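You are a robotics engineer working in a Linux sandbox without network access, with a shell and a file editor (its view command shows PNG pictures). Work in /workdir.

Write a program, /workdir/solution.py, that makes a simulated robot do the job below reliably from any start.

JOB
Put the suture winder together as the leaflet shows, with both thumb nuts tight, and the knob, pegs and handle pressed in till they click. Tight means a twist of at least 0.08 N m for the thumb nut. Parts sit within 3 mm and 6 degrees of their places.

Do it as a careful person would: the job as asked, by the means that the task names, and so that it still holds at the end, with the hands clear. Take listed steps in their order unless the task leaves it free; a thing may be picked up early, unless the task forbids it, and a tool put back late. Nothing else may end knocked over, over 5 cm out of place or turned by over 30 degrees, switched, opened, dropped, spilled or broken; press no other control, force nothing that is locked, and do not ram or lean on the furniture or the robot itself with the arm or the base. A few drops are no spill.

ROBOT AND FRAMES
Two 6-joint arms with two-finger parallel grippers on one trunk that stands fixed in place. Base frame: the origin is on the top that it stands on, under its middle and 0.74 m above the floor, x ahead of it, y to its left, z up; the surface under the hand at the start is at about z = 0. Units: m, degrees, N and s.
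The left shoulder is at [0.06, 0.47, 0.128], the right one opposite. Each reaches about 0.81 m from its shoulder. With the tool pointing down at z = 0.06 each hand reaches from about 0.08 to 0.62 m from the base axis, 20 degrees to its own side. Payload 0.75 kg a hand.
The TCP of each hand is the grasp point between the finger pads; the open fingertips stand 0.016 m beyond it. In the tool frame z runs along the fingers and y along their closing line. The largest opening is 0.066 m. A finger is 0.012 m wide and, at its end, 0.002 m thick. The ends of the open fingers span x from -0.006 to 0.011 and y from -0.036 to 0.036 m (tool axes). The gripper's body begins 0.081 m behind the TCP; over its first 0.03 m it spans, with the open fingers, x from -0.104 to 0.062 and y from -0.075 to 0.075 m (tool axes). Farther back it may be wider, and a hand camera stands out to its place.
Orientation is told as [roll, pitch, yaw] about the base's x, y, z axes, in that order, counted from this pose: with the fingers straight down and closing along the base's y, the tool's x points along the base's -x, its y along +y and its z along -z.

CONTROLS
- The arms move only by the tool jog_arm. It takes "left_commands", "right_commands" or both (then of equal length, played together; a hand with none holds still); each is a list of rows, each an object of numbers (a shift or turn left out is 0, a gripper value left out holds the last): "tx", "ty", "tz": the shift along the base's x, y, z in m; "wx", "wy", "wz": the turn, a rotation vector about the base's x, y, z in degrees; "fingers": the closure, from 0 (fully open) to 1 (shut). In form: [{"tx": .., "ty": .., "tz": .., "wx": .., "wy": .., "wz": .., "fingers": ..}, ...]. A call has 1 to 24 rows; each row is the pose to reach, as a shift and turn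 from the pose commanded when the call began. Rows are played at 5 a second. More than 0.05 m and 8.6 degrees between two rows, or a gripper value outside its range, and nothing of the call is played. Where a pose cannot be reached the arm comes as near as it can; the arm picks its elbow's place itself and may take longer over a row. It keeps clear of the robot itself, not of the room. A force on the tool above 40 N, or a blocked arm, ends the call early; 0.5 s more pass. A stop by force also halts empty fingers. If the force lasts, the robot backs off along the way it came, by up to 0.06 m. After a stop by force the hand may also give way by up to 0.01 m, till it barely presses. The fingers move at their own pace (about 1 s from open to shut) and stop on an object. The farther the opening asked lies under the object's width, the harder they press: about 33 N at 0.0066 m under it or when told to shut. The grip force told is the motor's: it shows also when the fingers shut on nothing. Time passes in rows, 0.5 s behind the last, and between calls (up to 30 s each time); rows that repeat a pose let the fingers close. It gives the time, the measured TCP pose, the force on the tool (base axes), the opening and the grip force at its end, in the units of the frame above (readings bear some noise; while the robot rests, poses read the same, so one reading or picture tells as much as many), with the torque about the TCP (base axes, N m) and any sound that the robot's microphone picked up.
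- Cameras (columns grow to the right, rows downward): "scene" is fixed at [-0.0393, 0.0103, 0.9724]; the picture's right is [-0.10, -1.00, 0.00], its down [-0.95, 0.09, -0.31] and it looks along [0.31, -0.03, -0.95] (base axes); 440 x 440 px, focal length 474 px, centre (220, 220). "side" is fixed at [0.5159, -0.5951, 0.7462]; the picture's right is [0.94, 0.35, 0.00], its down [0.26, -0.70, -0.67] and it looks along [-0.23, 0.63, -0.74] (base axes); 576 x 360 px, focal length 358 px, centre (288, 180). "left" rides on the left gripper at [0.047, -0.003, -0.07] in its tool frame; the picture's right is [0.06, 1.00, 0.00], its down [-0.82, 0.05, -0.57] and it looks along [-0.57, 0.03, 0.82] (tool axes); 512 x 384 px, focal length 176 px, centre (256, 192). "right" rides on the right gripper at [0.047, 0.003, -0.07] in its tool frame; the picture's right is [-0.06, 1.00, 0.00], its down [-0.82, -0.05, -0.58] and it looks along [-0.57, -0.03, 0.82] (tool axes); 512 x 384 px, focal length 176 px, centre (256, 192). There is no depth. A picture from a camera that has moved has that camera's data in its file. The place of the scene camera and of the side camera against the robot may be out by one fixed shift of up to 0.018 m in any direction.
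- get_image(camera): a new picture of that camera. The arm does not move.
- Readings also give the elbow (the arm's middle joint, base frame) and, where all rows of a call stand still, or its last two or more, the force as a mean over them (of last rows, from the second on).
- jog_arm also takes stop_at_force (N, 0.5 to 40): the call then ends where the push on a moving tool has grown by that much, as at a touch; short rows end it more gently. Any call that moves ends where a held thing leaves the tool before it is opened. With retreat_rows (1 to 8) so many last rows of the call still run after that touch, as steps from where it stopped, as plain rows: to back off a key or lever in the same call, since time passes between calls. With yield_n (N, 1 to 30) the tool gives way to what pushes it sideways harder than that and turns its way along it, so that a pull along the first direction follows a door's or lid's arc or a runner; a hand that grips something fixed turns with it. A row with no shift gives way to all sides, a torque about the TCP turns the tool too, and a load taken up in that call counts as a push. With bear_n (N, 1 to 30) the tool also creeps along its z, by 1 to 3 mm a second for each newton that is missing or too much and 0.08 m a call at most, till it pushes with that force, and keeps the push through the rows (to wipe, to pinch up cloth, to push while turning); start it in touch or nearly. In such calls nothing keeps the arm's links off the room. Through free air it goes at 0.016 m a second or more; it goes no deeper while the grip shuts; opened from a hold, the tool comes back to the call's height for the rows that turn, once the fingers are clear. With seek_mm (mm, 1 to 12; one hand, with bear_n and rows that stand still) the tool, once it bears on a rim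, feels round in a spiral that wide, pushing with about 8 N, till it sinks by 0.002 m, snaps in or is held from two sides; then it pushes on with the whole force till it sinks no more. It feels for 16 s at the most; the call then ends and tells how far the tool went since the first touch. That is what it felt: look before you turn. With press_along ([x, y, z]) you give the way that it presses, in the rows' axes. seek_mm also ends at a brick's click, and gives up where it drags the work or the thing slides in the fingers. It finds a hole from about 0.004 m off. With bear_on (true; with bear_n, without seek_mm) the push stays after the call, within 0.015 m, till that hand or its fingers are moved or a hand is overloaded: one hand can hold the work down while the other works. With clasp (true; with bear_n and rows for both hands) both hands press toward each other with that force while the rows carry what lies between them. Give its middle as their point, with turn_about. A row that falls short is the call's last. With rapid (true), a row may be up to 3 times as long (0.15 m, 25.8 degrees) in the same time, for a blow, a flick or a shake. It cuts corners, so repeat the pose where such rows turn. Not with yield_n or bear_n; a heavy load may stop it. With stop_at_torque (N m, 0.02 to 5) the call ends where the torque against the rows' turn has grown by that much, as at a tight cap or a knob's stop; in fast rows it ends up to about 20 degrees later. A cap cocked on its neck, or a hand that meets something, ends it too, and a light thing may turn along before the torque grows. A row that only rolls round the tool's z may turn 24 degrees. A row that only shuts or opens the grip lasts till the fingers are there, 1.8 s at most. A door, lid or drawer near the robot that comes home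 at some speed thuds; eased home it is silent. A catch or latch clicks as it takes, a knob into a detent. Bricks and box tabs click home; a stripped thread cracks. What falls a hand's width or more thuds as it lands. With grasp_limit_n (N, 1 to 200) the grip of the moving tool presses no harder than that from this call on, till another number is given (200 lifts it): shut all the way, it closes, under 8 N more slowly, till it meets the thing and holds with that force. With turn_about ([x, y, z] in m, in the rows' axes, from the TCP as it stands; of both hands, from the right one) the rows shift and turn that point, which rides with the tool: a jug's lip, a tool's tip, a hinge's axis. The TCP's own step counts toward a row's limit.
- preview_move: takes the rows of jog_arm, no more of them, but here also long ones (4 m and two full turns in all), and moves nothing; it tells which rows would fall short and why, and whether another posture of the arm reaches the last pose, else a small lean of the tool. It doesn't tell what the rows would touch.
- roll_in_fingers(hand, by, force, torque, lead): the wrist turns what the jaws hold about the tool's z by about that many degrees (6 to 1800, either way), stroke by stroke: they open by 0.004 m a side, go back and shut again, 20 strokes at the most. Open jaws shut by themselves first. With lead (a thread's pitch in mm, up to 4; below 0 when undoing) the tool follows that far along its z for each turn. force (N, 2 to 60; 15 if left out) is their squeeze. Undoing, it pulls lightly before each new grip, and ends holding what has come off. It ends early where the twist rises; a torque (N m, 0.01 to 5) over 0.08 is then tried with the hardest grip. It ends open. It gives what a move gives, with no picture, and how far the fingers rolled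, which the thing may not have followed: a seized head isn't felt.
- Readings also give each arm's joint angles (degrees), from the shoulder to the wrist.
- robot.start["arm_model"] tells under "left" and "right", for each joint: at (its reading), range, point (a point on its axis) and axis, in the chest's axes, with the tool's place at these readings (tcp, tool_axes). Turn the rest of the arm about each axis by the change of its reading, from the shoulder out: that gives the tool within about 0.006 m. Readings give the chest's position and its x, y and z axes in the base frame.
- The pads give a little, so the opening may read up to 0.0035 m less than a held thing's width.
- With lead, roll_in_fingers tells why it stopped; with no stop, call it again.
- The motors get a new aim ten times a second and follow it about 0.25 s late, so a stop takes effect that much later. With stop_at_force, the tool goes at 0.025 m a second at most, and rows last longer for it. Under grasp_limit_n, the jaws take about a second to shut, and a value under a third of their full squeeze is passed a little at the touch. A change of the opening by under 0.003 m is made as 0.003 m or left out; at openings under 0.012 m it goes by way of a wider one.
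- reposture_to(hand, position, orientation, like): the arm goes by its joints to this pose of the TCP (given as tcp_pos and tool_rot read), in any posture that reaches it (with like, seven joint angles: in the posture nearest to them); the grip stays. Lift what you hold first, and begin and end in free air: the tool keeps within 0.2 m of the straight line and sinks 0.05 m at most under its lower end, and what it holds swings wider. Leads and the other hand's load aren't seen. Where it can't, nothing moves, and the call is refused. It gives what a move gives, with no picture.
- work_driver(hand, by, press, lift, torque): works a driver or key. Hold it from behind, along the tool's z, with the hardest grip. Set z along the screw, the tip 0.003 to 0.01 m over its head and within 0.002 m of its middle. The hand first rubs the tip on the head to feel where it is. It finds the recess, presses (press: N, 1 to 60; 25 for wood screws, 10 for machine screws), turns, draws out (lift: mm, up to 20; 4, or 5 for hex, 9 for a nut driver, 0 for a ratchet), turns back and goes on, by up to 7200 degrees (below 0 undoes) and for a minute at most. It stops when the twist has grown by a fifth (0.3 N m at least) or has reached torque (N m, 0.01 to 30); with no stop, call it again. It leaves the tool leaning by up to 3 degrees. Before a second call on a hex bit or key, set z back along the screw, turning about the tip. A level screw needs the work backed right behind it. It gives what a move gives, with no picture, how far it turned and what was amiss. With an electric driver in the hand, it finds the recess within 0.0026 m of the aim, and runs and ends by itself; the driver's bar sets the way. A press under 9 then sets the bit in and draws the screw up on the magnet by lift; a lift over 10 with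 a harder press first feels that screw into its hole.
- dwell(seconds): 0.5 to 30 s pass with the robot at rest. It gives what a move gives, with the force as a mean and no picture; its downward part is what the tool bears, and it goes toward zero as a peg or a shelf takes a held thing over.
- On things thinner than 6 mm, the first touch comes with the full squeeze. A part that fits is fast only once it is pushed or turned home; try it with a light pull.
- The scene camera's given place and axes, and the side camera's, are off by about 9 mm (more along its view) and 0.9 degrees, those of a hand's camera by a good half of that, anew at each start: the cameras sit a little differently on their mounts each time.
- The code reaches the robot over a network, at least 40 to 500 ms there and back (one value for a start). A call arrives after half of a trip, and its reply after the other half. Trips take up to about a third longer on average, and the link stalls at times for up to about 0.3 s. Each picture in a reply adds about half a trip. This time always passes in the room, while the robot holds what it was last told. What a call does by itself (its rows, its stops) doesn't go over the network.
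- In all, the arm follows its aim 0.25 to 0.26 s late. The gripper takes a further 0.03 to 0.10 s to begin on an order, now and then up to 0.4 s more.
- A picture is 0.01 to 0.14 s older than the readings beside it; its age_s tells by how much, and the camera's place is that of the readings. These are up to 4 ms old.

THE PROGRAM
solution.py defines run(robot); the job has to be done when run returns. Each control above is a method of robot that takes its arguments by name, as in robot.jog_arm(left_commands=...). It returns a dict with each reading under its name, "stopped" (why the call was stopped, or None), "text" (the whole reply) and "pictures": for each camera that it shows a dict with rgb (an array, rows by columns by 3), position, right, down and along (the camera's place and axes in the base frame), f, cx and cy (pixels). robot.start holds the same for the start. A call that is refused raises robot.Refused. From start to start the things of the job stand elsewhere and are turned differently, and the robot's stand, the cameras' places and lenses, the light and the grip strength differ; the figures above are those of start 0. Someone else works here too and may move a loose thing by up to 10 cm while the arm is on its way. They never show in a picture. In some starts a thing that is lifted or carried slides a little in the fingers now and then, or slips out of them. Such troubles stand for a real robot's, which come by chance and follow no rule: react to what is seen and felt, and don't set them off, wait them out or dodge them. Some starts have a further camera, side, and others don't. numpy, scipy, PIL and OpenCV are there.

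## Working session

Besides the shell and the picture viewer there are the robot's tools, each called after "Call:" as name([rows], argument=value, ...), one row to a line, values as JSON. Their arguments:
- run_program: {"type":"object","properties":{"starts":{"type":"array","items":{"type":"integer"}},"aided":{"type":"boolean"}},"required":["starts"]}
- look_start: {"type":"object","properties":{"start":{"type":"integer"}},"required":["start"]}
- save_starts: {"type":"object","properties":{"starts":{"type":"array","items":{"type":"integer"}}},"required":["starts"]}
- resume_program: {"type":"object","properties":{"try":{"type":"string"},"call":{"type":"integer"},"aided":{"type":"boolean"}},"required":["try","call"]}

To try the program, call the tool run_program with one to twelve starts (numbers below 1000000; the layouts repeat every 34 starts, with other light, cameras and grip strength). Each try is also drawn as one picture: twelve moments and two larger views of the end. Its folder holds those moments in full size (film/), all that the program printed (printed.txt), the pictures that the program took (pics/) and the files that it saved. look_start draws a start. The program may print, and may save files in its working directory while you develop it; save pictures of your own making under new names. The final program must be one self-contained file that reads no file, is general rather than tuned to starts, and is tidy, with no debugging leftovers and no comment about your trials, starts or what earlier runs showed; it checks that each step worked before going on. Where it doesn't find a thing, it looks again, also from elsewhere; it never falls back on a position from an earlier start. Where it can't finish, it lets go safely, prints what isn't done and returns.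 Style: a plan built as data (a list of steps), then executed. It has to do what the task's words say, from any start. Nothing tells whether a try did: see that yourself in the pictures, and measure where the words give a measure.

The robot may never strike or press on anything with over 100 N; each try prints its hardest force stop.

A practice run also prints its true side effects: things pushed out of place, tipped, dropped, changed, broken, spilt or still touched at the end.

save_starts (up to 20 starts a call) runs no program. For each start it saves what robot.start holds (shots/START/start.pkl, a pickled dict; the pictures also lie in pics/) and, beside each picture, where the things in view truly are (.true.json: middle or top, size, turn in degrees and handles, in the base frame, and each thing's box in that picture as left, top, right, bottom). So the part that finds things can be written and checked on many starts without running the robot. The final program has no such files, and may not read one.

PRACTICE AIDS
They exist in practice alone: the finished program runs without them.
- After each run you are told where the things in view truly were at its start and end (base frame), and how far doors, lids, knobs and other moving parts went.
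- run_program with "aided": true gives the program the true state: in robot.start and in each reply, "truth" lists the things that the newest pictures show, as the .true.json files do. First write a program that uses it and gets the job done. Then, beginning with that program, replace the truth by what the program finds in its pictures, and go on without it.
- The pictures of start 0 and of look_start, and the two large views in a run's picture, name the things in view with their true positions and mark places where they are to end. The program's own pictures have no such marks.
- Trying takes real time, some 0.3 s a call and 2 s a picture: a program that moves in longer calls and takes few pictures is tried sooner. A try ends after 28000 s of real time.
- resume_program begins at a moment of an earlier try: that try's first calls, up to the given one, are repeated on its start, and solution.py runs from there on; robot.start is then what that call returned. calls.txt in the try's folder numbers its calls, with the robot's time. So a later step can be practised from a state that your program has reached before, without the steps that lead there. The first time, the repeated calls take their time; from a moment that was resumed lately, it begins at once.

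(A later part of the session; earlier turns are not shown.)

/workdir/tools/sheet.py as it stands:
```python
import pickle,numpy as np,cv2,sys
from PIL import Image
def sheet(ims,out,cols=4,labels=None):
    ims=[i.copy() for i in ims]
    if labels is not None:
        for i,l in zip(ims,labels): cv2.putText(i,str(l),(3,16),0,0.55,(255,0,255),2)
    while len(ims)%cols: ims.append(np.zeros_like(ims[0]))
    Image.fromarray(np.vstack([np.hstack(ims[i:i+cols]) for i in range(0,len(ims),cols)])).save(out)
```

```bash
cd /workdir; sed -n 200,520p src/j_skill.py
```

```text
    "first nut": seat("base", (*STUDS[0], 46.7), (0, 0, -11), 6),
    "second nut": seat("base", (*STUDS[1], 46.7), (0, 0, -11), 6),
    "handle": seat("crank wheel", (HANDLE_CIRCLE, 0, 3), (0, 0, -10), 4.5),
    "first peg": seat("winding wheel", (PEG_CIRCLE, 0, 3), (0, 0, -10), 4.5),
    "second peg": seat("winding wheel", (-PEG_CIRCLE, 0, 3), (0, 0, -10), 4.5),
}
TRIES = 7
PITCH, TIGHT = 1 * MM, 0.125


class Fitter(Hands):
    def home(self, thing):
        """A part's place and its stroke, in the robot's axes."""
        host = self.things[SEATS[thing.name].host].frame()
        return host @ SEATS[thing.name].frame, host[:3, :3] @ SEATS[thing.name].stroke

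    def home_site(self, thing):
        frame, stroke = self.home(thing)
        return self.site(thing, frame, 2.5 * MM, -stroke - HOVER * unit(stroke))

    def progress(self, thing):
        """How far a part is short of its place along the stroke, and how far its leading end is off to the side."""
        frame, stroke = self.home(thing)
        off = frame[:3, 3] - thing.frame()[:3, 3]
        short = off @ unit(stroke)
        return short, norm(off - short * unit(stroke))

    def engaged(self, thing):
        (frame, stroke), (short, aside) = self.home(thing), self.progress(thing)
        lean = angle_between(frame[:3, 2], thing.frame()[:3, 2])
        return -0.006 < short < norm(stroke) - 0.002 and aside < 0.0045 and min(lean, np.pi - lean) < 12 * DEG

    def seated(self, thing):
        frame, seat = self.home(thing)[0], SEATS[thing.name]
        twist = norm(difference(nearest_turn(thing.kind, frame, thing.frame()), thing.frame())[3:])
        log("   seated?", np.array(self.progress(thing)) / MM, twist / DEG)
        return (self.engaged(thing) and self.progress(thing)[0] < seat.left + 0.0045
                and (thing.kind not in KEY_HOLES or twist < 5 * DEG))

    def fix(self, thing):
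        """Takes a part to be in its place for good."""
        frame = self.home(thing)[0]
        if thing.kind in KEY_HOLES:
            frame = pose(frame[:3, 3], rz(heading(thing.frame()[:3, 0])))
        thing.put(self.things[SEATS[thing.name].host], frame, spread_of(0.3, (0.2, 0.2, 2)))

    def clicks(self):
        return sum(arm.clicks for arm in self.arms)

    def line_up(self, thing):
        arm, host = thing.parent, self.things[SEATS[thing.name].host]
        for gap in (0.007, 0.002):
            shot, landmarks = self.glance(arm)
            if host.name != "base":
                landmarks += [self.world.track(shot, host, spread_of(0.1, (0.05, 0.05, 2))) and self.things["base"]]
            if self.things["base"] not in landmarks and "base" in self.eyes.moved(shot):
                raise Trouble("the base isn't where it was seen")
            frame, stroke = self.home(thing)
            arm.slide(shifted(self.tool_for(thing, frame), -stroke - gap * unit(stroke)), 0.005,
                      0.0015 if gap < 0.005 else np.inf)

    def feed(self, thing, last_tool):
        """Slides the held part along its stroke as far as it goes without force; False if it sticks before."""
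        arm, way, left = thing.parent, unit(self.home(thing)[1]), SEATS[thing.name].left
        short, lead = self.progress(thing)[0], 0.0
        while short > left - 0.002:
            goal = max(short - 0.005, left - 0.004) - lead
            arm.slide(shifted(last_tool, -goal * way), 0.0025, learn=False)
            before, short = short, self.progress(thing)[0]
            state(self, thing, "   feed")
            if before - short > 0.25 * (before - goal):
                lead = 0.0
            elif lead or -arm.force @ way > 9:
                return short < left + 0.003
            else:
                lead = 0.002
        return True

    def seek(self, thing, force):
        """Lets the hand feel round for the hole and push on."""
        arm = thing.parent
        reply = arm.act("jog_arm", bear_n=force, seek_mm=4, press_along=unit(self.home(thing)[1]).tolist(),
                        **{arm.hand + "_commands": [{"tx": 0}] * 2})
        said(reply); state(self, thing, "   seek")  # dev

    def slide_in(self, thing):
        arm, (frame, stroke) = thing.parent, self.home(thing)
        last_tool = shifted(arm.frame(), self.progress(thing)[0] * unit(stroke))
        if not self.engaged(thing):
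            self.line_up(thing)
            last_tool = self.tool_for(thing, self.home(thing)[0])
        if not self.feed(thing, last_tool):
            self.seek(thing, 10)
            last_tool = shifted(arm.frame(), self.progress(thing)[0] * unit(stroke))
            if not (self.engaged(thing) and self.feed(thing, last_tool)):
                raise Trouble(f"the {thing.name} sticks")

    def press(self, thing, backer=None):
        """Pushes the held part ever harder, against the backing hand if there is one, till it clicks."""
        way, point, heard = unit(self.home(thing)[1]), thing.middle(), self.clicks()
        pushes = {thing.parent: way, backer: -way} if backer else {thing.parent: way}
        tools, short = {arm: arm.frame() for arm in pushes}, self.progress(thing)[0]
        for force in range(4, 45, 4):
            gone = {thing.parent: min(short - self.progress(thing)[0], 0.008) + 0.0015, backer: 0.0005}
            goals = {arm: arm.leaning(shifted(tools[arm], gone[arm] * push), push) + arm.give(force * push, point)
                     for arm, push in pushes.items()}
            stopped = jog_together({arm: np.linspace(arm.aim, goal, 4)[[1, 2, 3, 3]] for arm, goal in goals.items()})
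            state(self, thing, f"   press {force} {self.clicks()}")
            if self.clicks() > heard or stopped or max(norm(arm.force) for arm in pushes) > 36:
                break
        jog_together({arm: np.linspace(arm.aim, arm.eased(), 3)[1:] for arm in pushes})

    def square_up(self, thing):
        """Turns a wheel to stand as the leaflet shows it, by the part that has just been pressed into it."""
        arm, wheel = thing.parent, self.things[SEATS[thing.name].host]
        wanted = nearest_turn(wheel.kind, self.home(wheel)[0], wheel.frame())
        self.glance(arm)
        angle = wrap(heading(SEATS[thing.name].frame[:3, 3]) - heading(carry(inverse(wanted), thing.frame()[:3, 3])))
        log("   square up", angle / DEG)
        if abs(angle) > 1.5 * DEG:
            swings = wanted @ pose(rotation=rz(np.linspace(0, angle, 6)[1:])) @ inverse(wanted)
            arm.follow(backward(arm.hand, swings @ arm.frame()), 0.003, learn=False)
        wheel.put(wheel.parent, wanted, spread_of(0.3, (0.2, 0.2, 3)))

    def bracing(self, thing, backed):
        """The stance in which one hand backs a part, and the site at which the other presses the thing onto it."""
        head, source, options = self.site(backed, backed.frame(), 4 * MM), self.site(thing, thing.frame(), 7 * MM), []
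        for arm in self.arms:
            other = arm.partner
            backs = sorted((head.best(other, grip) for grip in GRIPS[backed.kind]), key=lambda stance: stance.cost)
            for back in (back for back in backs[:4] if back.cost < np.inf):
                target = self.home_site(thing)
                target.obstacles = {arm: self.world.obstacles(arm, [thing], backward(other.hand, back.tool))}
                cost = min(target.best(arm, grip).cost for grip in GRIPS[thing.kind]) + 4
                direct = self.stance_at(target, thing).cost if isinstance(thing.parent, Arm) else best_carry(source, target, cost)[0]
                options.append((back.cost + min(cost, direct), back, target))
        cost, back, target = min(options, key=lambda option: option[0], default=(np.inf, None, None))
        log("   bracing", cost, back and back.arm.hand)
        if cost == np.inf:
            raise Trouble(f"the hands can't get at both ends of the {backed.name}")
        return back, target

    def grasp_engaged(self, thing, target):
        """Takes hold of a part that is already on its way in."""
        here = Site(thing.kind, thing.frame(), target.obstacles, 4 * MM)
        first = best_carry(here, Site(thing.kind, target.frame, target.obstacles, 2.5 * MM, 0 * EZ))[1]
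        if first is None:
            raise Trouble(f"no hand can get at the {thing.name}")
        self.take(thing, first)

    def attempt(self, thing, clicks, backed):
        back, target = self.bracing(thing, backed) if backed else (None, self.home_site(thing))
        if self.engaged(thing) and not isinstance(thing.parent, Arm):
            self.grasp_engaged(thing, target)
        else:
            stance = self.fetch(thing, target)
            self.world.bring(stance.arm, stance.hover())
        arm = thing.parent
        if back:
            self.world.travel(back.arm, back.hover(), back.grip.width + 10 * MM)
            self.reach(backed, back, backed.frame)
            self.close(backed, back)
        heard = self.clicks()
        self.slide_in(thing)
        if clicks and self.clicks() == heard:
            self.press(thing, back and back.arm)
        if SEATS[thing.name].host in KEY_HOLES and self.clicks() > heard:
            self.square_up(thing)
        if thing.kind in KEY_HOLES:
            self.glance(arm)
            turned = nearest_turn(thing.kind, self.home(thing)[0], thing.frame())
            arm.slide(pose(thing.frame()[:3, 3], turned[:3, :3]) @ inverse(thing.local), learn=False)
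        self.back_off(arm)
        if back:
            self.back_off(back.arm)
        return self.world.track(self.glance(arm)[0], thing, AT_REST)

    def recover(self, thing):
        """Gets the hands clear after a mishap; a part that is still held stays in the hand."""
        for arm in self.arms:
            if arm.held and self.progress(thing)[1] < 0.01:
                stroke = self.home(thing)[1]
                out = norm(stroke) + HOVER - self.progress(thing)[0]
                arm.slide(shifted(arm.frame(), -max(out, 0.002) * unit(stroke)), 0.005, learn=False)
            elif not arm.held and arm.frame()[2, 3] < 0.17:
                self.back_off(arm)

    def excuse(self, thing, trouble):
        """Tells of a mishap and gets clear of it."""
        print(f"Mishap with the {thing.name}: {trouble}.")
        try:
            self.recover(thing)
        except Trouble as further:
            print(f"And then: {further}.")

    def mount(self, name, clicks=False, backed=None):
        """Puts a part in its place, trying again after mishaps."""
        thing, heard, seen, mishaps = self.things[name], self.clicks(), False, 0
        for number in range(TRIES):
            try:
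                if isinstance(thing.parent, Arm) and mishaps % 2 == 0:
                    self.put_down(thing)
                    self.eyes.locate(self.things["base"])
                clicked = clicks and self.clicks() > heard
                if not (seen or clicked or isinstance(thing.parent, Arm)):
                    if SEATS[name].host in KEY_HOLES:
                        self.eyes.find_holes(self.things[SEATS[name].host])
                    frame, stroke = self.home(thing)
                    self.eyes.locate(thing, [shifted(frame, -share * stroke) for share in (0.1, 0.55)] * bool(number))
                if clicked or (not clicks and not isinstance(thing.parent, Arm) and self.seated(thing)):
                    return self.fix(thing)
                seen = self.attempt(thing, clicks, self.things.get(backed)) and self.seated(thing)
            except Trouble as trouble:
                self.excuse(thing, trouble)
                seen, mishaps = False, mishaps + 1
        raise Trouble(f"the {name} won't go into its place")

    def screwing(self, nut):
        """An upright stance over a nut, and the span through which the last joint can turn there."""
        site, options = self.site(nut, nut.frame(), 6 * MM), []
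        rolls = np.linspace(LOWEST[5], HIGHEST[5], 43)[1:-1]
        for arm in self.arms:
            if (stance := site.best(arm, SCREWING)).cost < np.inf:
                postures = np.c_[np.tile(backward(arm.hand, stance.tool)[:5], (len(rolls), 1)), rolls]
                middles, radii = arm_balls(arm.hand, postures, BODY_BALLS)
                free = site.obstacles[arm].gaps(middles, radii) > 8 * MM
                span = max((list(run) for fits, run in itertools.groupby(range(len(rolls)), free.__getitem__) if fits),
                           key=len, default=[0])
                options.append((stance.cost + 8 / len(span), stance, rolls[span[0]], rolls[span[-1]]))
        cost, stance, first, last = min(options, key=lambda option: option[0], default=(np.inf, None, 0, 0))
        log("   screwing", cost, stance and stance.arm.hand, first / DEG, last / DEG)
        if last - first < 40 * DEG:
            raise Trouble(f"no hand has room to turn the {nut.name}")
        return stance, first, last

    def gauge(self, nut, arm):
        """Looks how high a nut is on its stud; if that can't be made out, takes it to be at the thread's start."""
        nut.put(self.things["base"], shifted(self.home(nut)[0], 0.003 * EZ), spread_of((0.3, 0.3, 4), 0.3))
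        seen = self.world.measure(self.glance(arm)[0], nut)
        log("   gauge", seen, self.progress(nut)[0] / MM, tru(self.world, nut.name))
        return self.progress(nut)[0] if seen else SEATS[nut.name].left

    def round_nut(self, nut, arm, height):
        """Centres the open fingers on a nut that is some way up its stud."""
        middle = shifted(self.home(nut)[0], max(height, 0.001) * EZ)
        tool = nearest_turn(nut.kind, middle, arm.frame() @ SCREWING.hold) @ inverse(SCREWING.hold)
        if norm(difference(tool, arm.frame())[:3]) > 1.5 * MM:
            arm.slide(tool, 0.008, 1.5 * MM)

    def firm(self, arm):
        """Turns on by a few degrees; whether the twist holds at well over what is asked for."""
        twists = []
        for _ in range(5):
            arm.roll(2.5 * DEG)
            twists.append(arm.reply[arm.hand + "_ft_torque"][2])
            log("   firm", twists[-1], (arm.aim - arm.joints)[5] / DEG, arm.force, arm.opening / MM)
            if sum(twist > TIGHT for twist in twists) == 2:
                return True
        return False

    def spin_down(self, nut, stance, first, last):
        """Turns a nut stroke by stroke; whether it gets tight by the time that it must be down."""
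        arm = stance.arm
        height = self.gauge(nut, arm)
        while height > -0.002:
            arm.roll(first - arm.posture()[5])
            self.round_nut(nut, arm, height)
            self.close(nut, stance)
            tight = arm.roll(last - first - 12 * DEG, stop_at_torque=0.08) and self.firm(arm)
            height -= PITCH * max(arm.posture()[5] - first, 90 * DEG) / (2 * np.pi)
            log("   stroke", height / MM, tight)
            arm.set_fingers(SCREWING.width + 10 * MM)
            if tight and height > 0.0025:
                raise Trouble(f"the {nut.name} jams before it is down")
            if tight:
                return True
        return False

    def restart(self, nut, stance):
        """Lifts a nut that has slid past the start of the thread and lowers it till it catches."""
        arm = stance.arm
        height = self.gauge(nut, arm)
        self.round_nut(nut, arm, height)
        self.hold(nut, stance)
        arm.slide(shifted(arm.frame(), (SEATS[nut.name].left + 0.002 - height) * EZ), 0.003, 0.0015, learn=False)
        self.slide_in(nut)
        arm.release()
        arm.set_fingers(SCREWING.width + 10 * MM)

    def screw(self, nut):
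        stance, first, last = self.screwing(nut)
        arm = stance.arm
        self.world.bring(arm, stance.hover(), SCREWING.width + 10 * MM)
        self.gauge(nut, arm)
        arm.slide(shifted(nearest_turn(nut.kind, nut.frame(), stance.tool @ SCREWING.hold) @ inverse(SCREWING.hold),
                          0.016 * EZ), 0.01)
        for _ in range(3):
            if self.spin_down(nut, stance, first, last):
                return self.back_off(arm)
            self.restart(nut, stance)
        raise Trouble(f"the {nut.name} turns without getting tight")

    def tighten(self, name):
        """Screws a nut down till it is tight, trying again after mishaps."""
        nut = self.things[name]
        for number in range(4):
            try:
                if number:
                    self.eyes.locate(self.things["base"])
                    self.mount(name)
                self.screw(nut)
                return self.fix(nut)
            except Trouble as trouble:
                self.excuse(nut, trouble)
        raise Trouble(f"the {name} won't get tight")
```

```bash
cd /workdir; cat src/h2_find.py; cat dev/main.py dev/opts.py dev/harness.py dev/fake.py; ls dev tools runs tmp | head -150
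```

```text
# ---------------------------------------------------------------- finding things

def spins(step, full=360):
    return pose(rotation=rz(np.radians(np.arange(0, full, step))))


@dataclass
class Look:
    """A thing's most telling patch: its paint, radius and middle (mm); and the tilts at which the thing can rest,
    the usual one first, each with the span of turns on the table that look different; and the turn after which
    it looks nearly the same."""
    paint: str
    size: float
    anchor: tuple
    tilts: dict
    twin: float = 360


LOOKS = {
    "base": Look("blue", 100, (0, 0, 14), {0: 360}, 180),
    "leaflet": Look("blue", 30, (80, -71, 44), {0: 360}),
    "rest": Look("wood", 85, (0, 0, 10), {0: 360}, 90),
    "block": Look("wood", 35, (0, 0, 14), {0: 180}),
    "reel": Look("black", 30, (0, 0, 10.5), {90: 180, 0: 1}),
    "axle": Look("black", 11, (0, 0, 61), {80.8: 360, 180: 1}),
    "knob": Look("red", 11, (0, 0, 9), {90: 360, 0: 1, 180: 1}, 180),
    "roller": Look("white", 12, (0, 0, 10), {0: 1, 90: 180}),
    "winding wheel": Look("white", 41, (0, 0, 10), {0: 1}),
    "crank wheel": Look("red", 36, (0, 0, 10), {0: 1}),
    "nut": Look("brass", 11, (0, 0, 6), {0: 1, 90: 180}),
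    "peg": Look("steel", 10, (0, 0, 31), {90: 180}),
    "handle": Look("black", 11, (0, 0, 28), {90: 360}, 180),
}


@functools.cache
def resting(kind, tilt=None):
    """The pose in which a thing rests at a tilt, with its patch over the origin."""
    tilt = next(iter(LOOKS[kind].tilts)) if tilt is None else tilt
    rotation = ry(tilt * DEG)
    lowest = (SHAPES[kind].skin(0.002)[0] @ rotation[2]).min() if tilt else 0
    return pose(-np.r_[(rotation @ LOOKS[kind].anchor)[:2] * MM, lowest], rotation)


NESTS = {
    "reel": ("rest", [at_mm(-10.5, 40, 54.5, ry(90 * DEG))]),
    "axle": ("rest", [at_mm(9, -50, 21.8, ry(-90 * DEG))]),
    "knob": ("rest", [at_mm(40.2, -48.8, 21.5, ry(90 * DEG))]),
    "peg": ("block", [at_mm(x, 0, 7) for x in BLOCK_HOLES]),
}
KEY_HOLES = {"winding wheel": np.array([(-PEG_CIRCLE, 0, 13), (PEG_CIRCLE, 0, 13)]) * MM,
             "crank wheel": np.array([(HANDLE_CIRCLE, 0, 13)]) * MM}


def likeness(hues, paint):
    """How likely hues are for a paint, with room for odd ones."""
    return (1 + misfit(hues, paint) / 6) ** -4.5 / PAINT_SPREAD.prod(1)[paint]


class Scan:
    """A picture set against all that is expected in it, to find what isn't."""

    def __init__(self, shot, bodies):
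        self.shot, self.picture, self.eye = shot, shot.picture, shot.frame()
        self.view, self.hues = inverse(self.eye), hue(shot.picture.smooth)
        pixels = np.mgrid[1:self.picture.size[1]:3, 1:self.picture.size[0]:3][::-1].transpose(1, 2, 0)
        self.rays = self.picture.rays(pixels)
        self.depth, self.paint = np.full(pixels.shape[:2], np.inf), np.full(pixels.shape[:2], PAINT["any"])
        self.expect(bodies)

    def expect(self, bodies):
        depth, paint = (found.reshape(self.depth.shape) for found in cast(bodies, self.rays.reshape(-1, 3)))
        self.paint, self.depth = np.where(depth < self.depth, paint, self.paint), np.minimum(depth, self.depth)

    def at(self, points, margin=0.004):
        """For points in the robot's axes: whether they can be seen, their hues, and the paint expected there."""
        seen = points @ self.view[:3, :3].T + self.view[:3, 3]
        pixels = self.picture.project(seen)
        column, row = np.moveaxis((pixels + 0.5).clip(0, self.picture.size - 1).astype(int), -1, 0)
        behind, depth = self.paint[row // 3, column // 3], self.depth[row // 3, column // 3]
        visible = (seen[..., 2] > 0.02) & self.picture.inside(pixels, 1) & (seen[..., 2] < depth + margin)
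        return visible & (behind != PAINT["mask"]), self.hues[row, column], behind

    def chances(self, points, paints, margin=0.004):
        """The chances that points show the paints, what is expected behind them, or something else; 0 if hidden."""
        visible, hues, behind = self.at(points, margin)
        chances = np.array([likeness(hues, paints), likeness(hues, behind) + 0.3 * likeness(hues, PAINT["table"]),
                            0.5 * likeness(hues, PAINT["any"])])
        return chances * (visible / chances.sum(0))

    def template(self, shape, frame):
        """Points on the face that a shape shows, their paints, and points just outside its outline."""
        local = self.view @ frame
        corners = self.picture.project(carry(local, shape.skin(shape.radius / 4)[0]))
        low, high = (corner.clip(-60, self.picture.size + 60) for corner in (corners.min(0), corners.max(0)))
        step = max(np.sqrt((high - low).prod() / 300), 0.8)
        pixels = np.stack(np.meshgrid(*(np.arange(a - 2.5 * step, b + 3 * step, step) for a, b in zip(low, high))), -1)
        rays = self.picture.rays(pixels)
        depth, paint = (a.reshape(rays.shape[:2]) for a in cast([(shape, local)], rays.reshape(-1, 3)))
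        depth = np.minimum(depth, 9.0)
        near, far = (cv2.erode(depth, np.ones((size, size))) for size in (3, 5))
        inside, halo = (depth < 9) & (paint != PAINT["mask"]), (far < 9) & (near == 9)
        return (carry(self.eye, rays[inside] * depth[inside, None]), paint[inside],
                carry(self.eye, rays[halo] * far[halo, None]))

    def agreement(self, template, moves, lonely):
        """How well a template, moved in each of some ways, agrees with the picture, and how much of it is seen.

        `lonely` is how much it counts that its surroundings look as expected.
        """
        points, paints, halo = template
        if len(points) < 6 or len(halo) < 6:
            return np.zeros((2, len(moves)))
        own, usual, odd = self.chances(carry(moves, points), paints).mean(-1)
        more, _, clutter = self.chances(carry(moves, halo), np.bincount(paints).argmax()).mean(-1)
        return np.array([own - lonely * (more + clutter), own + usual + odd])


class Finder:
    """Searches some pictures for things."""

    CELL = 0.005

    def __init__(self, world, shots, things):
        self.world, self.sought = world, list(things)
        self.scans = [Scan(shot, world.bodies(shot, things)) for shot in shots]
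        self.grid = np.mgrid[tuple(slice(*span, self.CELL) for span in Obstacles.WALLS.T)].transpose(1, 2, 0)
        self.heights = np.zeros(self.grid.shape[:2])
        self.usable = np.min([norm_of(self.grid - shoulder[:2]) for shoulder in SHOULDERS.values()], 0) < 0.75
        for x, y, radius in [(0, 0, 0.05)] + [(x, y, 0.085) for x, y, _ in SHOULDERS.values()]:
            self.usable &= norm_of(self.grid - (x, y)) > radius
        for x, y, _ in SHOULDERS.values():
            self.usable &= norm_of(self.grid - (x - 0.12, y)) > 0.06
        for thing in world.known():
            if thing not in things and not isinstance(thing.parent, Arm):
                self.pile(thing)

    def cells(self, points):
        return tuple(((points[..., :2] - self.grid[0, 0]) / self.CELL + 0.5).astype(int)
                     .clip(0, np.array(self.heights.shape) - 1).T)

    def pile(self, thing):
        if thing.kind == "leaflet":
            local = carry(inverse(thing.frame()), np.dstack([self.grid, 0 * self.heights]))
            self.usable &= (abs(local[..., :2]) > thing.shape.high[:2]).any(-1)
        else:
            points = thing.points()
            np.maximum.at(self.heights, self.cells(points), points[:, 2])
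            self.usable[self.cells(points)] &= thing.shape.radius > 0.04

    def seeds(self, kind, count):
        """Spots where the pictures agree on a patch of the thing's paint and size."""
        look, votes = LOOKS[kind], np.zeros((2, *self.heights.shape))
        points = np.dstack([self.grid, self.heights + carry(resting(kind), np.array(look.anchor) * MM)[2]])
        for scan in self.scans:
            chances = scan.chances(points, PAINT[look.paint], 0.01)
            votes += np.array([chances[0], chances.sum(0)]) / norm_of(points - scan.eye[:3, 3]).clip(0.15)
        votes, size = self.usable * votes[0] / (votes[1] + 1), 0.5 * look.size * MM / self.CELL
        merit = cv2.GaussianBlur(votes, (0, 0), size) - cv2.GaussianBlur(votes, (0, 0), 2.2 * size)
        for _ in range(count):
            best = np.unravel_index(merit.argmax(), merit.shape)
            if merit[best] < 0.015:
                return
            merit[norm_of(self.grid - self.grid[best]) < 2 * look.size * MM] = 0
            yield np.r_[self.grid[best], self.heights[best]]

    def views(self, shape, frame, count):
        """The scans that show the most of a shape."""
        points = carry(frame, shape.skin(shape.radius / 2)[0])
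        merits = [scan.at(points)[0].mean() ** 2 / (norm(points.mean(0) - scan.eye[:3, 3]) + 0.1)
                  for scan in self.scans]
        return [self.scans[k] for k in np.argsort(merits)[::-1][:count] if merits[k] > 0.1]

    def climb(self, kind, frame, scans, reach, swing, lonely=1.0):
        """Shifts and turns a pose on the table to where it agrees best with the scans; gives its score too."""
        templates = [scan.template(SHAPES[kind], frame) for scan in scans]
        middle = pose(carry(frame, np.array(LOOKS[kind].anchor) * MM))
        steps = np.array(list(itertools.product((0, -1, 1), (0, -1, 1), (0, -1, 1) if swing else (0,))))
        move, lonely = np.zeros(3), lonely * np.interp(SHAPES[kind].radius, (0.06, 0.12, 0.25), (1.5, 0.8, 0.2))
        for scale in (0.6, 0.4, 0.25, 0.12):
            tries = move + scale * steps * [reach, reach, swing]
            moves = middle @ pose(tries * [1, 1, 0], rz(tries[:, 2])) @ inverse(middle)
            total, seen = sum(scan.agreement(template, moves, lonely) for scan, template in zip(scans, templates))
            scores = total / (0.7 * seen + 0.3 * len(scans))
            move, score, best = tries[scores.argmax()], scores.max(), moves[scores.argmax()]
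        return score, best @ frame

    def tried(self, kind, frames, lonely=1.0):
        """Scores of poses as they are, give or take a little."""
        return [self.climb(kind, frame, scans, 0.005, 0, lonely) for frame in frames
                if (scans := self.views(SHAPES[kind], frame, 4))]

    def anywhere(self, kind):
        """Scored poses in which a thing may lie about."""
        look, shape, rough, found = LOOKS[kind], SHAPES[kind], [], []
        for spot in self.seeds(kind, 4):
            for order, (tilt, span) in enumerate(look.tilts.items()):
                for frame in pose(spot) @ spins(30, span) @ resting(kind, tilt):
                    scans, swing = self.views(shape, frame, 4), (span > 1) * 15 * DEG
                    if scans:
                        score, frame = self.climb(kind, frame, scans[:2], 0.7 * look.size * MM, swing)
                        rough.append((score - 0.1 * bool(order), 0.1 * bool(order), frame, scans, swing))
        for _, handicap, frame, scans, swing in sorted(rough, key=lambda entry: -entry[0]):
            if len(found) < 4 and all(norm(difference(frame, other) / np.repeat([shape.radius, 0.8], 3)) > 0.7
                                      for _, other in found):
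                for share in (1, 0.4):
                    score, frame = self.climb(kind, frame, scans, 0.4 * share * look.size * MM, share * swing)
                found.append((score - handicap, frame))
        return found

    def merit(self, thing, score, frame):
        """Adds to a pose's score how well its edges fit, and how well the parts that nest in the thing do."""
        scans, doubt = self.views(thing.shape, frame, 3), spread_of(2 + thing.shape.radius / MM / 20, 3)
        fits = [fit(scan.picture, thing.shape, scan.view @ frame, doubt, self.world.bodies(scan.shot, self.sought))
                for scan in scans]
        guests = {other.kind for other in self.sought if NESTS.get(other.kind, ("",))[0] == thing.name}
        nested = [score for kind in guests for score, _ in self.tried(kind, frame @ np.array(NESTS[kind][1]), 0)]
        return score + np.mean([found.plain_share for found in fits] or 0) + 0.3 * sum(nested)

    def keyed(self, thing, frame, scans):
        """The wheel turned so that its holes lie on the dark spots."""
        frames, darkness = frame @ spins(3), 0
        for scan in scans:
            visible, hues, _ = scan.at(carry(frames, KEY_HOLES[thing.kind]))
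            if visible.any():
                contrast = (np.median(hues[visible, 0]) - hues[..., 0]) * visible
                darkness = darkness + contrast.sum(1) / norm(frame[:3, 3] - scan.eye[:3, 3])
        return frames[np.argmax(sum(np.roll(darkness, k) for k in range(-2, 3)))]

    def choose(self, thing, places):
        """The best pose for a thing, at one of some likely places or else anywhere; None if none will do."""
        look, enough = LOOKS[thing.kind], 0.65 if thing.kind == "peg" else 0.8
        taken = [other.middle() for other in self.world.known() if other.kind == thing.kind and other not in self.sought]

        def rated(scored, bonus=0.0):
            return [(self.merit(thing, score, frame) + bonus, frame) for score, frame in scored
                    if score > -0.3 and all(norm((carry(frame, thing.shape.middle) - spot)[:2]) > 0.016 for spot in taken)]

        found = rated(self.tried(thing.kind, places), 0.3)
        if max([merit for merit, _ in found], default=0) < 2.2 * enough:
            found += rated(self.anywhere(thing.kind))
        log("find", thing.name, len(self.scans), str([(round(float(score), 2), (carry(f, thing.shape.middle) / MM).round().astype(int).tolist()) for score, f in sorted(found, key=lambda e: -e[0])[:3]]).replace(" ", ""))
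        merit, frame = max(found, key=lambda entry: entry[0], default=(0, None))
        if merit < enough:
            return None
        if look.twin < 360 and carry(frame, thing.shape.middle)[2] < thing.shape.radius + 0.002:
            pivot = pose(carry(frame, np.array(look.anchor) * MM))
            found = rated(self.tried(thing.kind, pivot @ spins(look.twin) @ inverse(pivot) @ frame))
            log("  twins", [round(float(m), 2) for m, _ in found])
            frame = max(found, key=lambda entry: entry[0], default=(0, frame))[1]
        return frame

    def find(self, thing, places=()):
        """Looks for a thing, first where it was, at the given places and in its nests; believes it if it is there."""
        host, nests = NESTS.get(thing.kind, ("base", []))
        host = self.world.things[host]
        nests = [host.frame() @ nest for nest in nests if host.known]
        frame = self.choose(thing, [thing.frame()] * thing.known + list(places) + nests)
        if frame is None:
            return False
        self.sought.remove(thing)
        scans = self.views(thing.shape, frame, 4)
        slack = 2 + thing.shape.radius / MM / 20
        nest = next((nest for nest in nests if norm(carry(nest, thing.shape.middle) - carry(frame, thing.shape.middle)) < 0.01), None)
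        if nest is not None and thing.kind == "peg":
            frame, slack = nest, 0.7
        thing.put(None if nest is None else host, frame, spread_of((slack, slack, 0.3), (0.1, 0.1, 4)))
        self.refine(thing, scans)
        if thing.kind in KEY_HOLES:
            thing.put(None, self.keyed(thing, thing.frame(), scans), spread_of((1, 1, 0.3), (0.1, 0.1, 4)))
            self.refine(thing, scans[:2])
        self.pile(thing)
        for scan in self.scans:
            scan.expect([(thing.shape, scan.view @ thing.frame())])
        return True

    def refine(self, thing, scans):
        for scan in scans:
            self.world.measure(scan.shot, thing)

    def calibrate(self):
        """Learns the arms' errors and the cameras' mounts from how the base looks in each picture."""
        world, base = self.world, self.world.things["base"]
        scans, guesses = self.views(base.shape, base.frame(), len(self.scans)), []
        for scan in scans:
            frame = base.frame()
            for reach, swing in ((0.06, 10 * DEG), (0.02, 4 * DEG)):
                _, frame = self.climb("base", frame, [scan], reach, swing)
            guesses.append(scan.view @ frame)
        for _ in range(2):
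            for arm in world.arms.values():
                arm.forget()
            base.put(None, base.frame(), spread_of((30, 30, 0.1), (0.05, 0.05, 5)))
            for scan in self.scans:
                world.measure_fingers(scan.shot)
            seen = set()
            for k, shot in enumerate(scan.shot for scan in scans):
                found = world.outline_fit(shot, base, shot.frame() @ guesses[k])
                good = world.believe(shot, base, found, 0.6)
                guesses[k] = found.frame if good else inverse(shot.frame()) @ base.frame()
                seen |= {shot.arm} if good else set()
        return seen
import traceback
_run=run
_World=World
LAST={}
def run(robot):
    to_file();r=Proxy(robot);t0=time.time()
    class W(_World):
        def __init__(s,rb): super().__init__(rb);LAST['w']=s
    globals()['World']=W
    depth=[0]
    for m in('mount','tighten'):
        def wrap_(f):
            def g(self,name,**k):
                r.tag=name;log('==',f.__name__,name,'call',r.n,'shot',len(SHOTS),'t %.0f'%r.time,'real %.0f'%(time.time()-t0))
                depth[0]+=1
                try: f(self,name,**k)
                except Trouble as t:
                    if depth[0]>1: raise
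                    print('Giving (dev goes on):',t);let_go(self)
                finally: depth[0]-=1
            return g
        setattr(Fitter,m,wrap_(getattr(Fitter,m)))
    try: _run(r)
    except Exception: print(traceback.format_exc()[-1500:])
    finally:
        save_logs(LAST['w']);print('calls',r.n,'shots',len(SHOTS),'real %.0f cpu %.0f'%(time.time()-t0,time.process_time()))
if os.path.exists('/workdir/dev/opts.py'): exec(open('/workdir/dev/opts.py').read())
TRIES=4
# dev only: call counting, state snapshots, truth seeding
class Proxy:
    def __init__(s,r,n=0): s.r=r;s.n=n;s.start=r.start;s.Refused=r.Refused;s.log=[];s.tag='';s.time=0
    def __getattr__(s,k):
        f=getattr(s.r,k)
        def g(**a):
            s.n+=1;o=f(**a);s.last=o;s.time=o.get('time',s.time)
            s.log.append((s.n,s.tag,k,a,{x:y for x,y in o.items() if x not in('pictures',)}));return o
        return g
def get_state(w):
    nm=lambda p:None if p is None else getattr(p,'name',None) or p.hand
    return dict(n=w.robot.n,cov=w.belief.covariance.copy(),things={n:(t.known,nm(t.parent),t.local.copy(),{k:v for k,v in vars(t).items() if isinstance(v,(bool,int,float,str))}) for n,t in w.things.items()},
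        arms={n:dict(err=a.errors.angles.copy(),play=a.play.angles.copy(),cam=a.camera.local.copy(),held=nm(a.held),rest={k:getattr(a,k) for k in('joints','aim','opening','told_mount','extra_lags','gains')}) for n,a in w.arms.items()})
def set_state(w,S):
    look={**w.things,**w.arms,None:None};w.belief.covariance=S['cov'].copy()
    for n,(k,p,l,x) in S['things'].items(): t=w.things[n];vars(t).update(x);t.known,t.parent,t.local=k,look[p],l.copy()
    for n,d in S['arms'].items():
        a=w.arms[n];a.errors.angles=d['err'].copy();a.play.angles=d['play'].copy();a.camera.local=d['cam'].copy();a.held=look[d['held']]
        for k,v in d['rest'].items(): setattr(a,k,v.copy() if hasattr(v,'copy') else v)
    w.robot.n=S['n']
def snap(w,tag):
    pickle.dump(get_state(w),open(f'state_{tag}.pkl','wb'));open('snaps.txt','a').write(f'{tag}@{w.robot.n} ')
def resumed(robot,path,start):
    r=Proxy(robot);r.start=pickle.load(open(f'/workdir/shots/{start%34}/start.pkl','rb'));w=World(r);set_state(w,pickle.load(open(path,'rb')));return w
SHOTS=[]
_shoot=World.shoot
def shoot_logged(self,arm):
    sh=_shoot(self,arm)
    if isinstance(self.robot,Proxy): SHOTS.append((self.robot.tag,arm.hand,sh.picture.rgb.astype(np.uint8),sh.picture.told,sh.picture.f,get_state(self)))
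    return sh
World.shoot=shoot_logged
def save_logs(w): pickle.dump(dict(shots=SHOTS,calls=w.robot.log),open('log.pkl','wb'))
def start_no(): return int(os.getcwd().split('start')[-1].split('_')[0])
def seed_truth(w,s):
    TF=true_frames(truth(s%34))
    for n,T in TF.items(): w.things[n].put(None,T,spread_of((.5,.5,.1),(.05,.05,.5)))
    if 'leaflet' not in TF: w.things['leaflet'].put(None,at_mm(-300,0,0,rz(90*DEG)),spread_of(1,1))
    B=w.things['block'].frame()
    if 'first peg' not in TF: w.things['first peg'].put(None,B@at_mm(0,0,7),spread_of(1,1))
    if 'second peg' not in TF:
        x=carry(inverse(B),w.things['first peg'].middle())[0]
        w.things['second peg'].put(None,B@at_mm(0 if abs(x)>.02 else -45,0,7),spread_of(1,1))
def old_shot(entry):
    """(world, shot) as they were when a logged picture was taken"""
    tag,hand,rgb,told,f,S=entry;fk=Fake(0);w=World(Proxy(fk));set_state(w,S)
    data=dict(rgb=rgb,f=f,cx=256,cy=192,position=told[:3,3],right=told[:3,0],down=told[:3,1],along=told[:3,2])
    a=w.arms[hand];p=Picture(data);p.balance(a.gains);return w,Shot(a,p,a.joints,a.opening,w.robot_parts(a))
exec(open('/workdir/dev/fake.py').read())
def begin(robot):
    w=World(Proxy(robot))
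    for a in w.arms.values(): a.take_aim(np.r_[a.joints[0],PARKED[a.hand][1:5],a.joints[5]])
    for a in w.arms.values(): w.park(a)
    seed_truth(w,start_no())
    for a in w.arms.values():
        sg=SIDES[a.hand]
        for k,(f,lean) in enumerate(((-90,0),(0,30),(170,15),(60,30))):
            q=w.viewpoint(a,w.things['base'].middle(),.25,f*sg*DEG,lean*DEG)
            if q is None: continue
            w.travel(a,q);sh=w.shoot(a);w.measure_fingers(sh);w.measure(sh,w.things['base'])
        w.park(a)
    return w
def brief(o,h):
    return '%s F%s op%.1f ff%.0f | %s'%((np.array(o[h+'_tcp_pos'])*1000).round(1),np.array(o.get(h+'_mean force',o[h+'_force'])).round(1),o[h+'_opening']*1000,o[h+'_finger_force'],o['stopped'])
def log(*a): print(' '.join(str(round(float(x),2) if isinstance(x,float) else x) for x in a).replace('np.float64',''))
def state(h,t,tag=''):
    a=t.parent;s,o=h.progress(t);print(tag,'short %.1f off %.1f'%(s/MM,o/MM),'F',a.force.round(0),'op %.1f'%(a.opening/MM),a.reply['stopped'] or '')
def said(a):
    T=a['text'];print('   >>',' | '.join(l for l in T.split('\n') if not any(k in l[:24] for k in('left_','right_','chest','joints allow','stops so far')))[:520])
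MOVES=[]
_follow=Arm.follow
def follow_logged(self,postures,pace=.04,opening=None,learn=True):
    j0,a0,x0=self.joints.copy(),self.aim.copy(),self.extra_lags.copy();want=np.atleast_2d(postures)-self.errors.angles-self.play.angles
    _follow(self,postures,pace,opening,learn)
    if learn: MOVES.append(dict(hand=self.hand,j0=j0,a0=a0,want=want,j1=self.joints.copy(),a1=self.aim.copy(),pace=pace,x0=x0,n=self.robot.n if isinstance(self.robot,Proxy) else 0))
Arm.follow=follow_logged
def save_logs(w): pickle.dump(dict(shots=SHOTS,calls=w.robot.log,moves=MOVES),open('log.pkl','wb'))

def tru(w,name):
    k=THINGS[name];T=[t for t in w.robot.last.get('truth',[]) if KIND[t['name']]==k]
    if not T: return None
    t=min(T,key=lambda t:norm(np.array(t['centre'])-w.things[name].middle()));return carry(inverse(w.things['base'].frame()),t['centre'])/MM,t.get('yaw')

import builtins
def to_file():
    F=open('dev.txt','w',buffering=1)
    def pr(*a,**k):
        t=' '.join(map(str,a));F.write(t+'\n')
        if t.startswith(('Mishap','Giving','Not done','Traceback','calls','Skipping','The ')): builtins.print(t)
    globals()['print']=pr
# kinematic stand-in robot for catching plain bugs offline
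class Fake:
    class Refused(Exception): pass
    def __init__(s,k):
        s.start=pickle.load(open(f'/workdir/shots/{k}/start.pkl','rb'));s.T={n:rd(s.start,n) for n in SIDES};s.op={n:.066 for n in SIDES};s.C={n:inverse(s.T[n])@Picture(s.start['pictures'][n]).told for n in SIDES};s.calls=0
    def rep(s):
        o={'stopped':None,'text':''};s.calls+=1
        for n,T in s.T.items(): o.update({n+'_tcp_pos':T[:3,3],n+'_tool_rot':Rotation.from_matrix(T[:3,:3]@TOOL_DOWN).as_euler('xyz',degrees=True),n+'_opening':s.op[n],n+'_force':[0,0,0]})
        return o
    def reposture_to(s,hand,position,orientation): s.T[hand]=pose(position,Rotation.from_euler('xyz',orientation,degrees=True).as_matrix()@TOOL_DOWN);return s.rep()
    def jog_arm(s,**k):
        for n in SIDES:
            if n+'_commands' in k:
                R=k[n+'_commands'];D=np.array([[0]*6]+[[r.get(x,0) for x in ROW_KEYS] for r in R]);d=np.diff(D,axis=0)
                assert len(R)<=24 and np.linalg.norm(d[:,:3],axis=1).max()<=.05 and np.linalg.norm(d[:,3:],axis=1).max()<=8.6,d
                s.T[n]=nudged(s.T[n],D[-1]*np.repeat([1,DEG],3));s.op[n]=.066*(1-R[-1].get('fingers',1-s.op[n]/.066))
        return s.rep()
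    def get_image(s,camera):
        E=s.T[camera]@s.C[camera];return {'pictures':{camera:{**s.start['pictures'][camera],'position':E[:3,3],'right':E[:3,0],'down':E[:3,1],'along':E[:3,2]}}}
dev:
base0.py
calls.py
cmp.py
exp1.py
fake.py
geo.py
harness.py
lib.py
main.py
opts.py
replay.py
show.py

runs:
002_start1
004_start0
005_start0
006_start24
007_start24
008_start24
009_start17
009_start24
010_start24
011_start10
011_start12
011_start15
011_start2
011_start22
011_start26
011_start5
011_start9
012_start2
013_start2
014_start2
015_start2
016_start2
017_start2
018_start2
019_start2
020_start3
021_start3
022_start3
023_start3
024_start3
025_start3
026_start3
028_start0
028_start12
028_start2
029_start1
029_start10
029_start14
029_start4
029_start5
029_start9

tmp:
a.png
b.png
b1.py
b2.pkl
b2.py
bx.pkl
e1.py
e2.py
e3.py
e4.py
e5.py
f1.py
f2.py
f3.py
f4.py
fing.pkl
fing.py
fing2.pkl
fr.py
k1.pkl
k1.py
k2.py
m0.png
m1.png
m1.py
m2.png
p1.py
p2.py
paint.pkl
paint.py
plan.py
t.py
t1.py
t2.py
v.py
x_start15
x_start24

tools:
__pycache__
ed.py
mont.py
plot.py
sheet.py
tr.py
```

```bash
cd /workdir; cat runs/029_start10/dev.txt | cut -c1-200 | head -150; ls runs/029_start10 runs/029_start10/film; cat tools/tr.py; cat dev/lib.py
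```

```text
find base 10 [(1.54,[287,16,40]),(1.53,[287,15,40]),(1.05,[289,15,40])]
  twins [1.41, 1.06]
find leaflet 10 [(1.59,[-207,23,132]),(1.14,[-104,21,132]),(0.82,[-22,31,132])]
find leaflet 18 [(1.81,[-206,14,133])]
find rest 18 [(2.36,[34,-227,17]),(1.83,[33,-225,17]),(1.75,[34,-228,17])]
  twins [2.38, 1.7, 1.68, 1.82]
find block 18 [(2.21,[105,177,9]),(1.81,[101,199,9]),(0.83,[68,231,9])]
find reel 18 [(1.54,[-5,-219,55]),(0.81,[-6,-216,78]),(0.79,[-22,-232,44])]
find axle 18 [(1.49,[84,-253,22]),(0.95,[83,-254,19]),(0.69,[96,-294,19])]
find knob 18 [(2.06,[90,-180,22])]
find roller 18 [(1.68,[283,-251,10]),(1.09,[283,-249,12]),(1.04,[283,-250,12])]
find winding wheel 18 [(1.59,[-23,324,14]),(0.62,[-388,-310,14]),(0.57,[-377,-367,14])]
find crank wheel 18 [(1.73,[145,313,14]),(-0.3,[413,234,14])]
find first nut 18 [(1.24,[-12,191,6]),(1.12,[-11,191,11]),(1.09,[-12,188,11])]
find second nut 18 []
find handle 18 [(1.3,[5,123,8]),(1.1,[4,135,8]),(0.84,[261,101,21])]
  twins [1.31, 1.14]
find first peg 18 [(1.22,[116,129,38]),(0.74,[109,174,38]),(0.49,[92,218,38])]
find second peg 18 [(0.79,[109,173,38]),(0.52,[92,218,38]),(0.49,[-361,-215,4])]
find second nut 28 [(1.35,[-247,351,11]),(1.35,[-250,354,6]),(1.28,[-246,352,11])]
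== mount reel call 78 shot 28 t 174 real 121
find reel 1 [(1.89,[-3,-218,55]),(1.88,[-2,-218,55])]
   seated? [ -6.43 441.77] 160.74
   plan 1.17 right 
   reach 0.91 ['rest']
   reach 0.82 ['rest']
   closed 20.2 23.2
   in hand ((0.67), (0.68)) [ 0.03 -0.06  0.15  0.09 -0.03 -0.28] ['rest']
Mishap with the reel: there is no free way for the right arm.
Mishap with the reel: there is no free way for the right arm.
   put down inf
Mishap with the reel: there is no place to put the reel down.
Mishap with the reel: there is no free way for the right arm.
Giving (dev goes on): the reel won't go into its place
   put down inf
The right hand isn't clear: there is no place to put the reel down.
Done: mount the reel.
== mount axle call 88 shot 32 t 188 real 128
find axle 1 [(1.66,[85,-255,22]),(1.65,[85,-255,22]),(1.47,[86,-256,19])]
   seated? [-243.23  260.84] 161.81
   plan inf None 
Mishap with the axle: no hand can take the axle where it lies.
find axle 1 [(1.83,[82,-258,22]),(1.83,[82,-258,22])]
   seated? [-244.15  263.32] 160.5
   plan inf None 
Mishap with the axle: no hand can take the axle where it lies.
find axle 1 [(1.9,[81,-260,22]),(1.89,[80,-264,22])]
   seated? [-245.41  263.93] 161.08
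   plan inf None 
Mishap with the axle: no hand can take the axle where it lies.
find axle 1 [(1.78,[85,-259,22]),(1.78,[85,-259,22])]
   seated? [-246.56  261.67] 161.64
   plan inf None 
Mishap with the axle: no hand can take the axle where it lies.
Giving (dev goes on): the axle won't go into its place
   put down inf
The right hand isn't clear: there is no place to put the reel down.
Done: mount the axle.
== mount knob call 110 shot 36 t 240 real 160
find knob 1 [(2.1,[91,-182,22]),(2.09,[91,-182,22])]
   bracing inf None
Mishap with the knob: the hands can't get at both ends of the axle.
find knob 1 [(2.07,[91,-181,22]),(2.04,[91,-181,22]),(0.29,[280,80,67])]
   bracing inf None
Mishap with the knob: the hands can't get at both ends of the axle.
find knob 1 [(2.15,[90,-185,22]),(2.14,[90,-185,22])]
   bracing inf None
Mishap with the knob: the hands can't get at both ends of the axle.
find knob 1 [(2.12,[93,-184,22]),(2.11,[92,-184,22])]
   bracing inf None
Mishap with the knob: the hands can't get at both ends of the axle.
Giving (dev goes on): the knob won't go into its place
   put down inf
The right hand isn't clear: there is no place to put the reel down.
Done: mount the knob.
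== mount roller call 129 shot 40 t 278 real 182
find roller 1 [(1.62,[286,-256,10]),(1.1,[454,-166,12]),(1.01,[456,-166,12])]
   seated? [-52.87 349.25] 0.28
   plan 0.82 right 
   in hand ((0.02), (0.08)) [ 0.03 -0.06  0.15  0.09 -0.03 -0.28] ['base', 'rest']
   reach 0 ['base', 'rest']
Mishap with the roller: the roller isn't where it was seen.
find roller 1 [(1.71,[286,-252,10]),(1.42,[286,-252,10]),(1.09,[285,-251,12])]
   seated? [-52.87 348.87] 0.27
   plan 0.82 right 
   in hand ((0.06), (0.08)) [ 0.03 -0.06  0.15  0.09 -0.03 -0.28] ['base', 'rest']
   reach 0 ['base', 'rest']
Mishap with the roller: the roller isn't where it was seen.
find roller 1 [(1.68,[285,-257,10]),(0.7,[-377,-543,10]),(0.6,[-370,-537,12])]
   seated? [-52.73 349.56] 0.26
   plan 0.8 right 
   in hand ((0.07), (0.12)) [ 0.03 -0.06  0.15  0.09 -0.03 -0.28] ['base', 'rest']
   reach 0 ['base', 'rest']
Mishap with the roller: the roller isn't where it was seen.
find roller 1 [(1.56,[289,-257,10]),(1.17,[463,-111,10]),(0.86,[454,-115,12])]
   seated? [-52.73 351.63] 0.26
   plan 0.8 right 
   in hand ((0.07), (0.07)) [ 0.03 -0.06  0.15  0.09 -0.03 -0.28] ['base', 'rest']
   reach 0 ['base', 'rest']
Mishap with the roller: the roller isn't where it was seen.
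Giving (dev goes on): the roller won't go into its place
   put down inf
The right hand isn't clear: there is no place to put the reel down.
Done: mount the roller.
== mount winding wheel call 167 shot 48 t 376 real 222
find winding wheel 1 [(2.23,[-23,319,14])]
   seated? [-16.05 434.8 ] 1.88
   plan 1.18 left 
Mishap with the winding wheel: there is no free way for the left arm.
find winding wheel 1 [(2.11,[-23,320,15])]
   seated? [-15.74 436.62] 1.77
   plan 1.18 left 
   reach 0.98 ['block']
   reach 0.95 ['block']
   closed 24.9 23.0
   shifted block ((0.8), (1.0)) [ 0.09  0.3   0.28  0.05 -0.11  0.23]
   in hand 0.83 [ 1.85  0.17  0.66 -0.24  0.86  0.13] ['block']
Mishap with the winding wheel: there is no free way for the left arm.
   put down inf
Mishap with the winding wheel: there is no place to put the winding wheel down.
Mishap with the winding wheel: there is no free way for the left arm.
Giving (dev goes on): the winding wheel won't go into its place
   put down inf
The left hand isn't clear: there is no place to put the winding wheel down.
   put down inf
The right hand isn't clear: there is no place to put the reel down.
Done: mount the winding wheel.
== mount crank wheel call 185 shot 53 t 407 real 237
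Skipping a view: there is no free way for the left arm.
Skipping a view: there is no free way for the left arm.
Skipping a view: there is no free way for the left arm.
Skipping a view: there is no free way for the left arm.
find crank wheel 0 []
Skipping a view: there is no free way for the left arm.
Skipping a view: there is no free way for the left arm.
Skipping a view: there is no free way for the left arm.
Skipping a view: there is no free way for the left arm.
find crank wheel 0 []
Skipping a view: there is no free way for the left arm.
Skipping a view: there is no free way for the left arm.
Skipping a view: there is no free way for the left arm.
Skipping a view: there is no free way for the left arm.
Skipping a view: there is no free way for the left arm.
Skipping a view: there is no free way for the left arm.
Skipping a view: there is no free way for the left arm.
Skipping a view: there is no free way for the left arm.
Skipping a view: there is no free way for the left arm.
Skipping a view: there is no free way for the left arm.
find crank wheel 0 []
Skipping a view: there is no free way for the left arm.
runs/029_start10:
calls.txt
dev.txt
film
film.png
log.pkl
pics
printed.txt
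solution.py

runs/029_start10/film:
00_0s.png
01_56s.png
02_159s.png
03_259s.png
04_403s.png
05_621s.png
06_953s.png
07_1178s.png
08_1452s.png
09_1788s.png
10_2445s.png
11_2822s.png
import json,glob
def truth(s):
    out={}
    for f in sorted(glob.glob(f'/workdir/shots/{s}/pics/*.true.json')):
        for t in json.load(open(f))['things']:
            out[(t['name'],tuple(t['centre']))]=t
    return list(out.values())
import pickle,sys,time,glob,os
sys.path.insert(0,'/workdir/tools')
from sheet import sheet
from tr import truth
for f in sorted(glob.glob('/workdir/src/*.py'),key=lambda f:(lambda b:b[0]+(b[1] if b[1]!='_' else '0'))(os.path.basename(f))): exec(compile(open(f).read(),f,'exec'))
np.set_printoptions(precision=2,suppress=True,linewidth=200)
U6=np.array([MM]*3+[DEG]*3)
def rd(o,n): return pose(o[n+'_tcp_pos'],Rotation.from_euler('xyz',o[n+'_tool_rot'],degrees=True).as_matrix()@TOOL_DOWN)
def draw(p,bodies,z=2,crop=None,which=None,reach=3):
    im=cv2.resize(p.rgb.astype(np.uint8),None,fx=z,fy=z,interpolation=cv2.INTER_CUBIC)
    for sh,T in (which or bodies):
        if sh is SHAPES['table'] or isinstance(sh,Balls): continue
        o=Outline(p,sh,T,bodies,reach)
        if not len(o.points): continue
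        for u,n,ee in zip(o.pixels,o.normals,o.errors(np.zeros(len(o.points)))):
            c=(0,255,0) if abs(ee)<0.7 else (255,160,0) if abs(ee)<100 else (255,0,255)
            P=lambda u:tuple((((u+.5)*z-.5)*16).astype(int))
            if .7<abs(ee)<100: cv2.line(im,P(u),P(u-n*ee),c,1,cv2.LINE_AA,4)
            cv2.circle(im,P(u),14,c,-1,cv2.LINE_AA,4)
    if crop is not None: im=im[crop[1]*z:crop[3]*z,crop[0]*z:crop[2]*z]
    return np.ascontiguousarray(im)
KIND={'winder base':'base','yellow line reel':'reel','reel axle':'axle','guide roller':'roller','winding wheel':'winding wheel','crank wheel':'crank wheel','axle knob':'knob','thumb nut':'nut','winding peg':'peg','crank handle':'handle','peg block':'block','leaflet':'leaflet','spool rest':'rest'}
def true_frames(TR):
    """start poses from a truth list -> {name: frame}"""
    out={};rest=[t for t in TR if t['name']=='spool rest']
    for t in TR:
        k=KIND[t['name']];R=rz(t['yaw']*DEG)
        if k in('reel','axle','knob'): R=rz(rest[0]['yaw']*DEG)@ry((-90 if k=='axle' else 90)*DEG)
        if k=='handle': R=R@rx(-90*DEG)
        T=pose(t['centre']-R@SHAPES[k].middle,R)
        if k in('base','rest','block','leaflet'): T=pose((*t['centre'][:2],0),R)
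        out[[n for n in THINGS if THINGS[n]==k and n not in out][0]]=T
    return out
```

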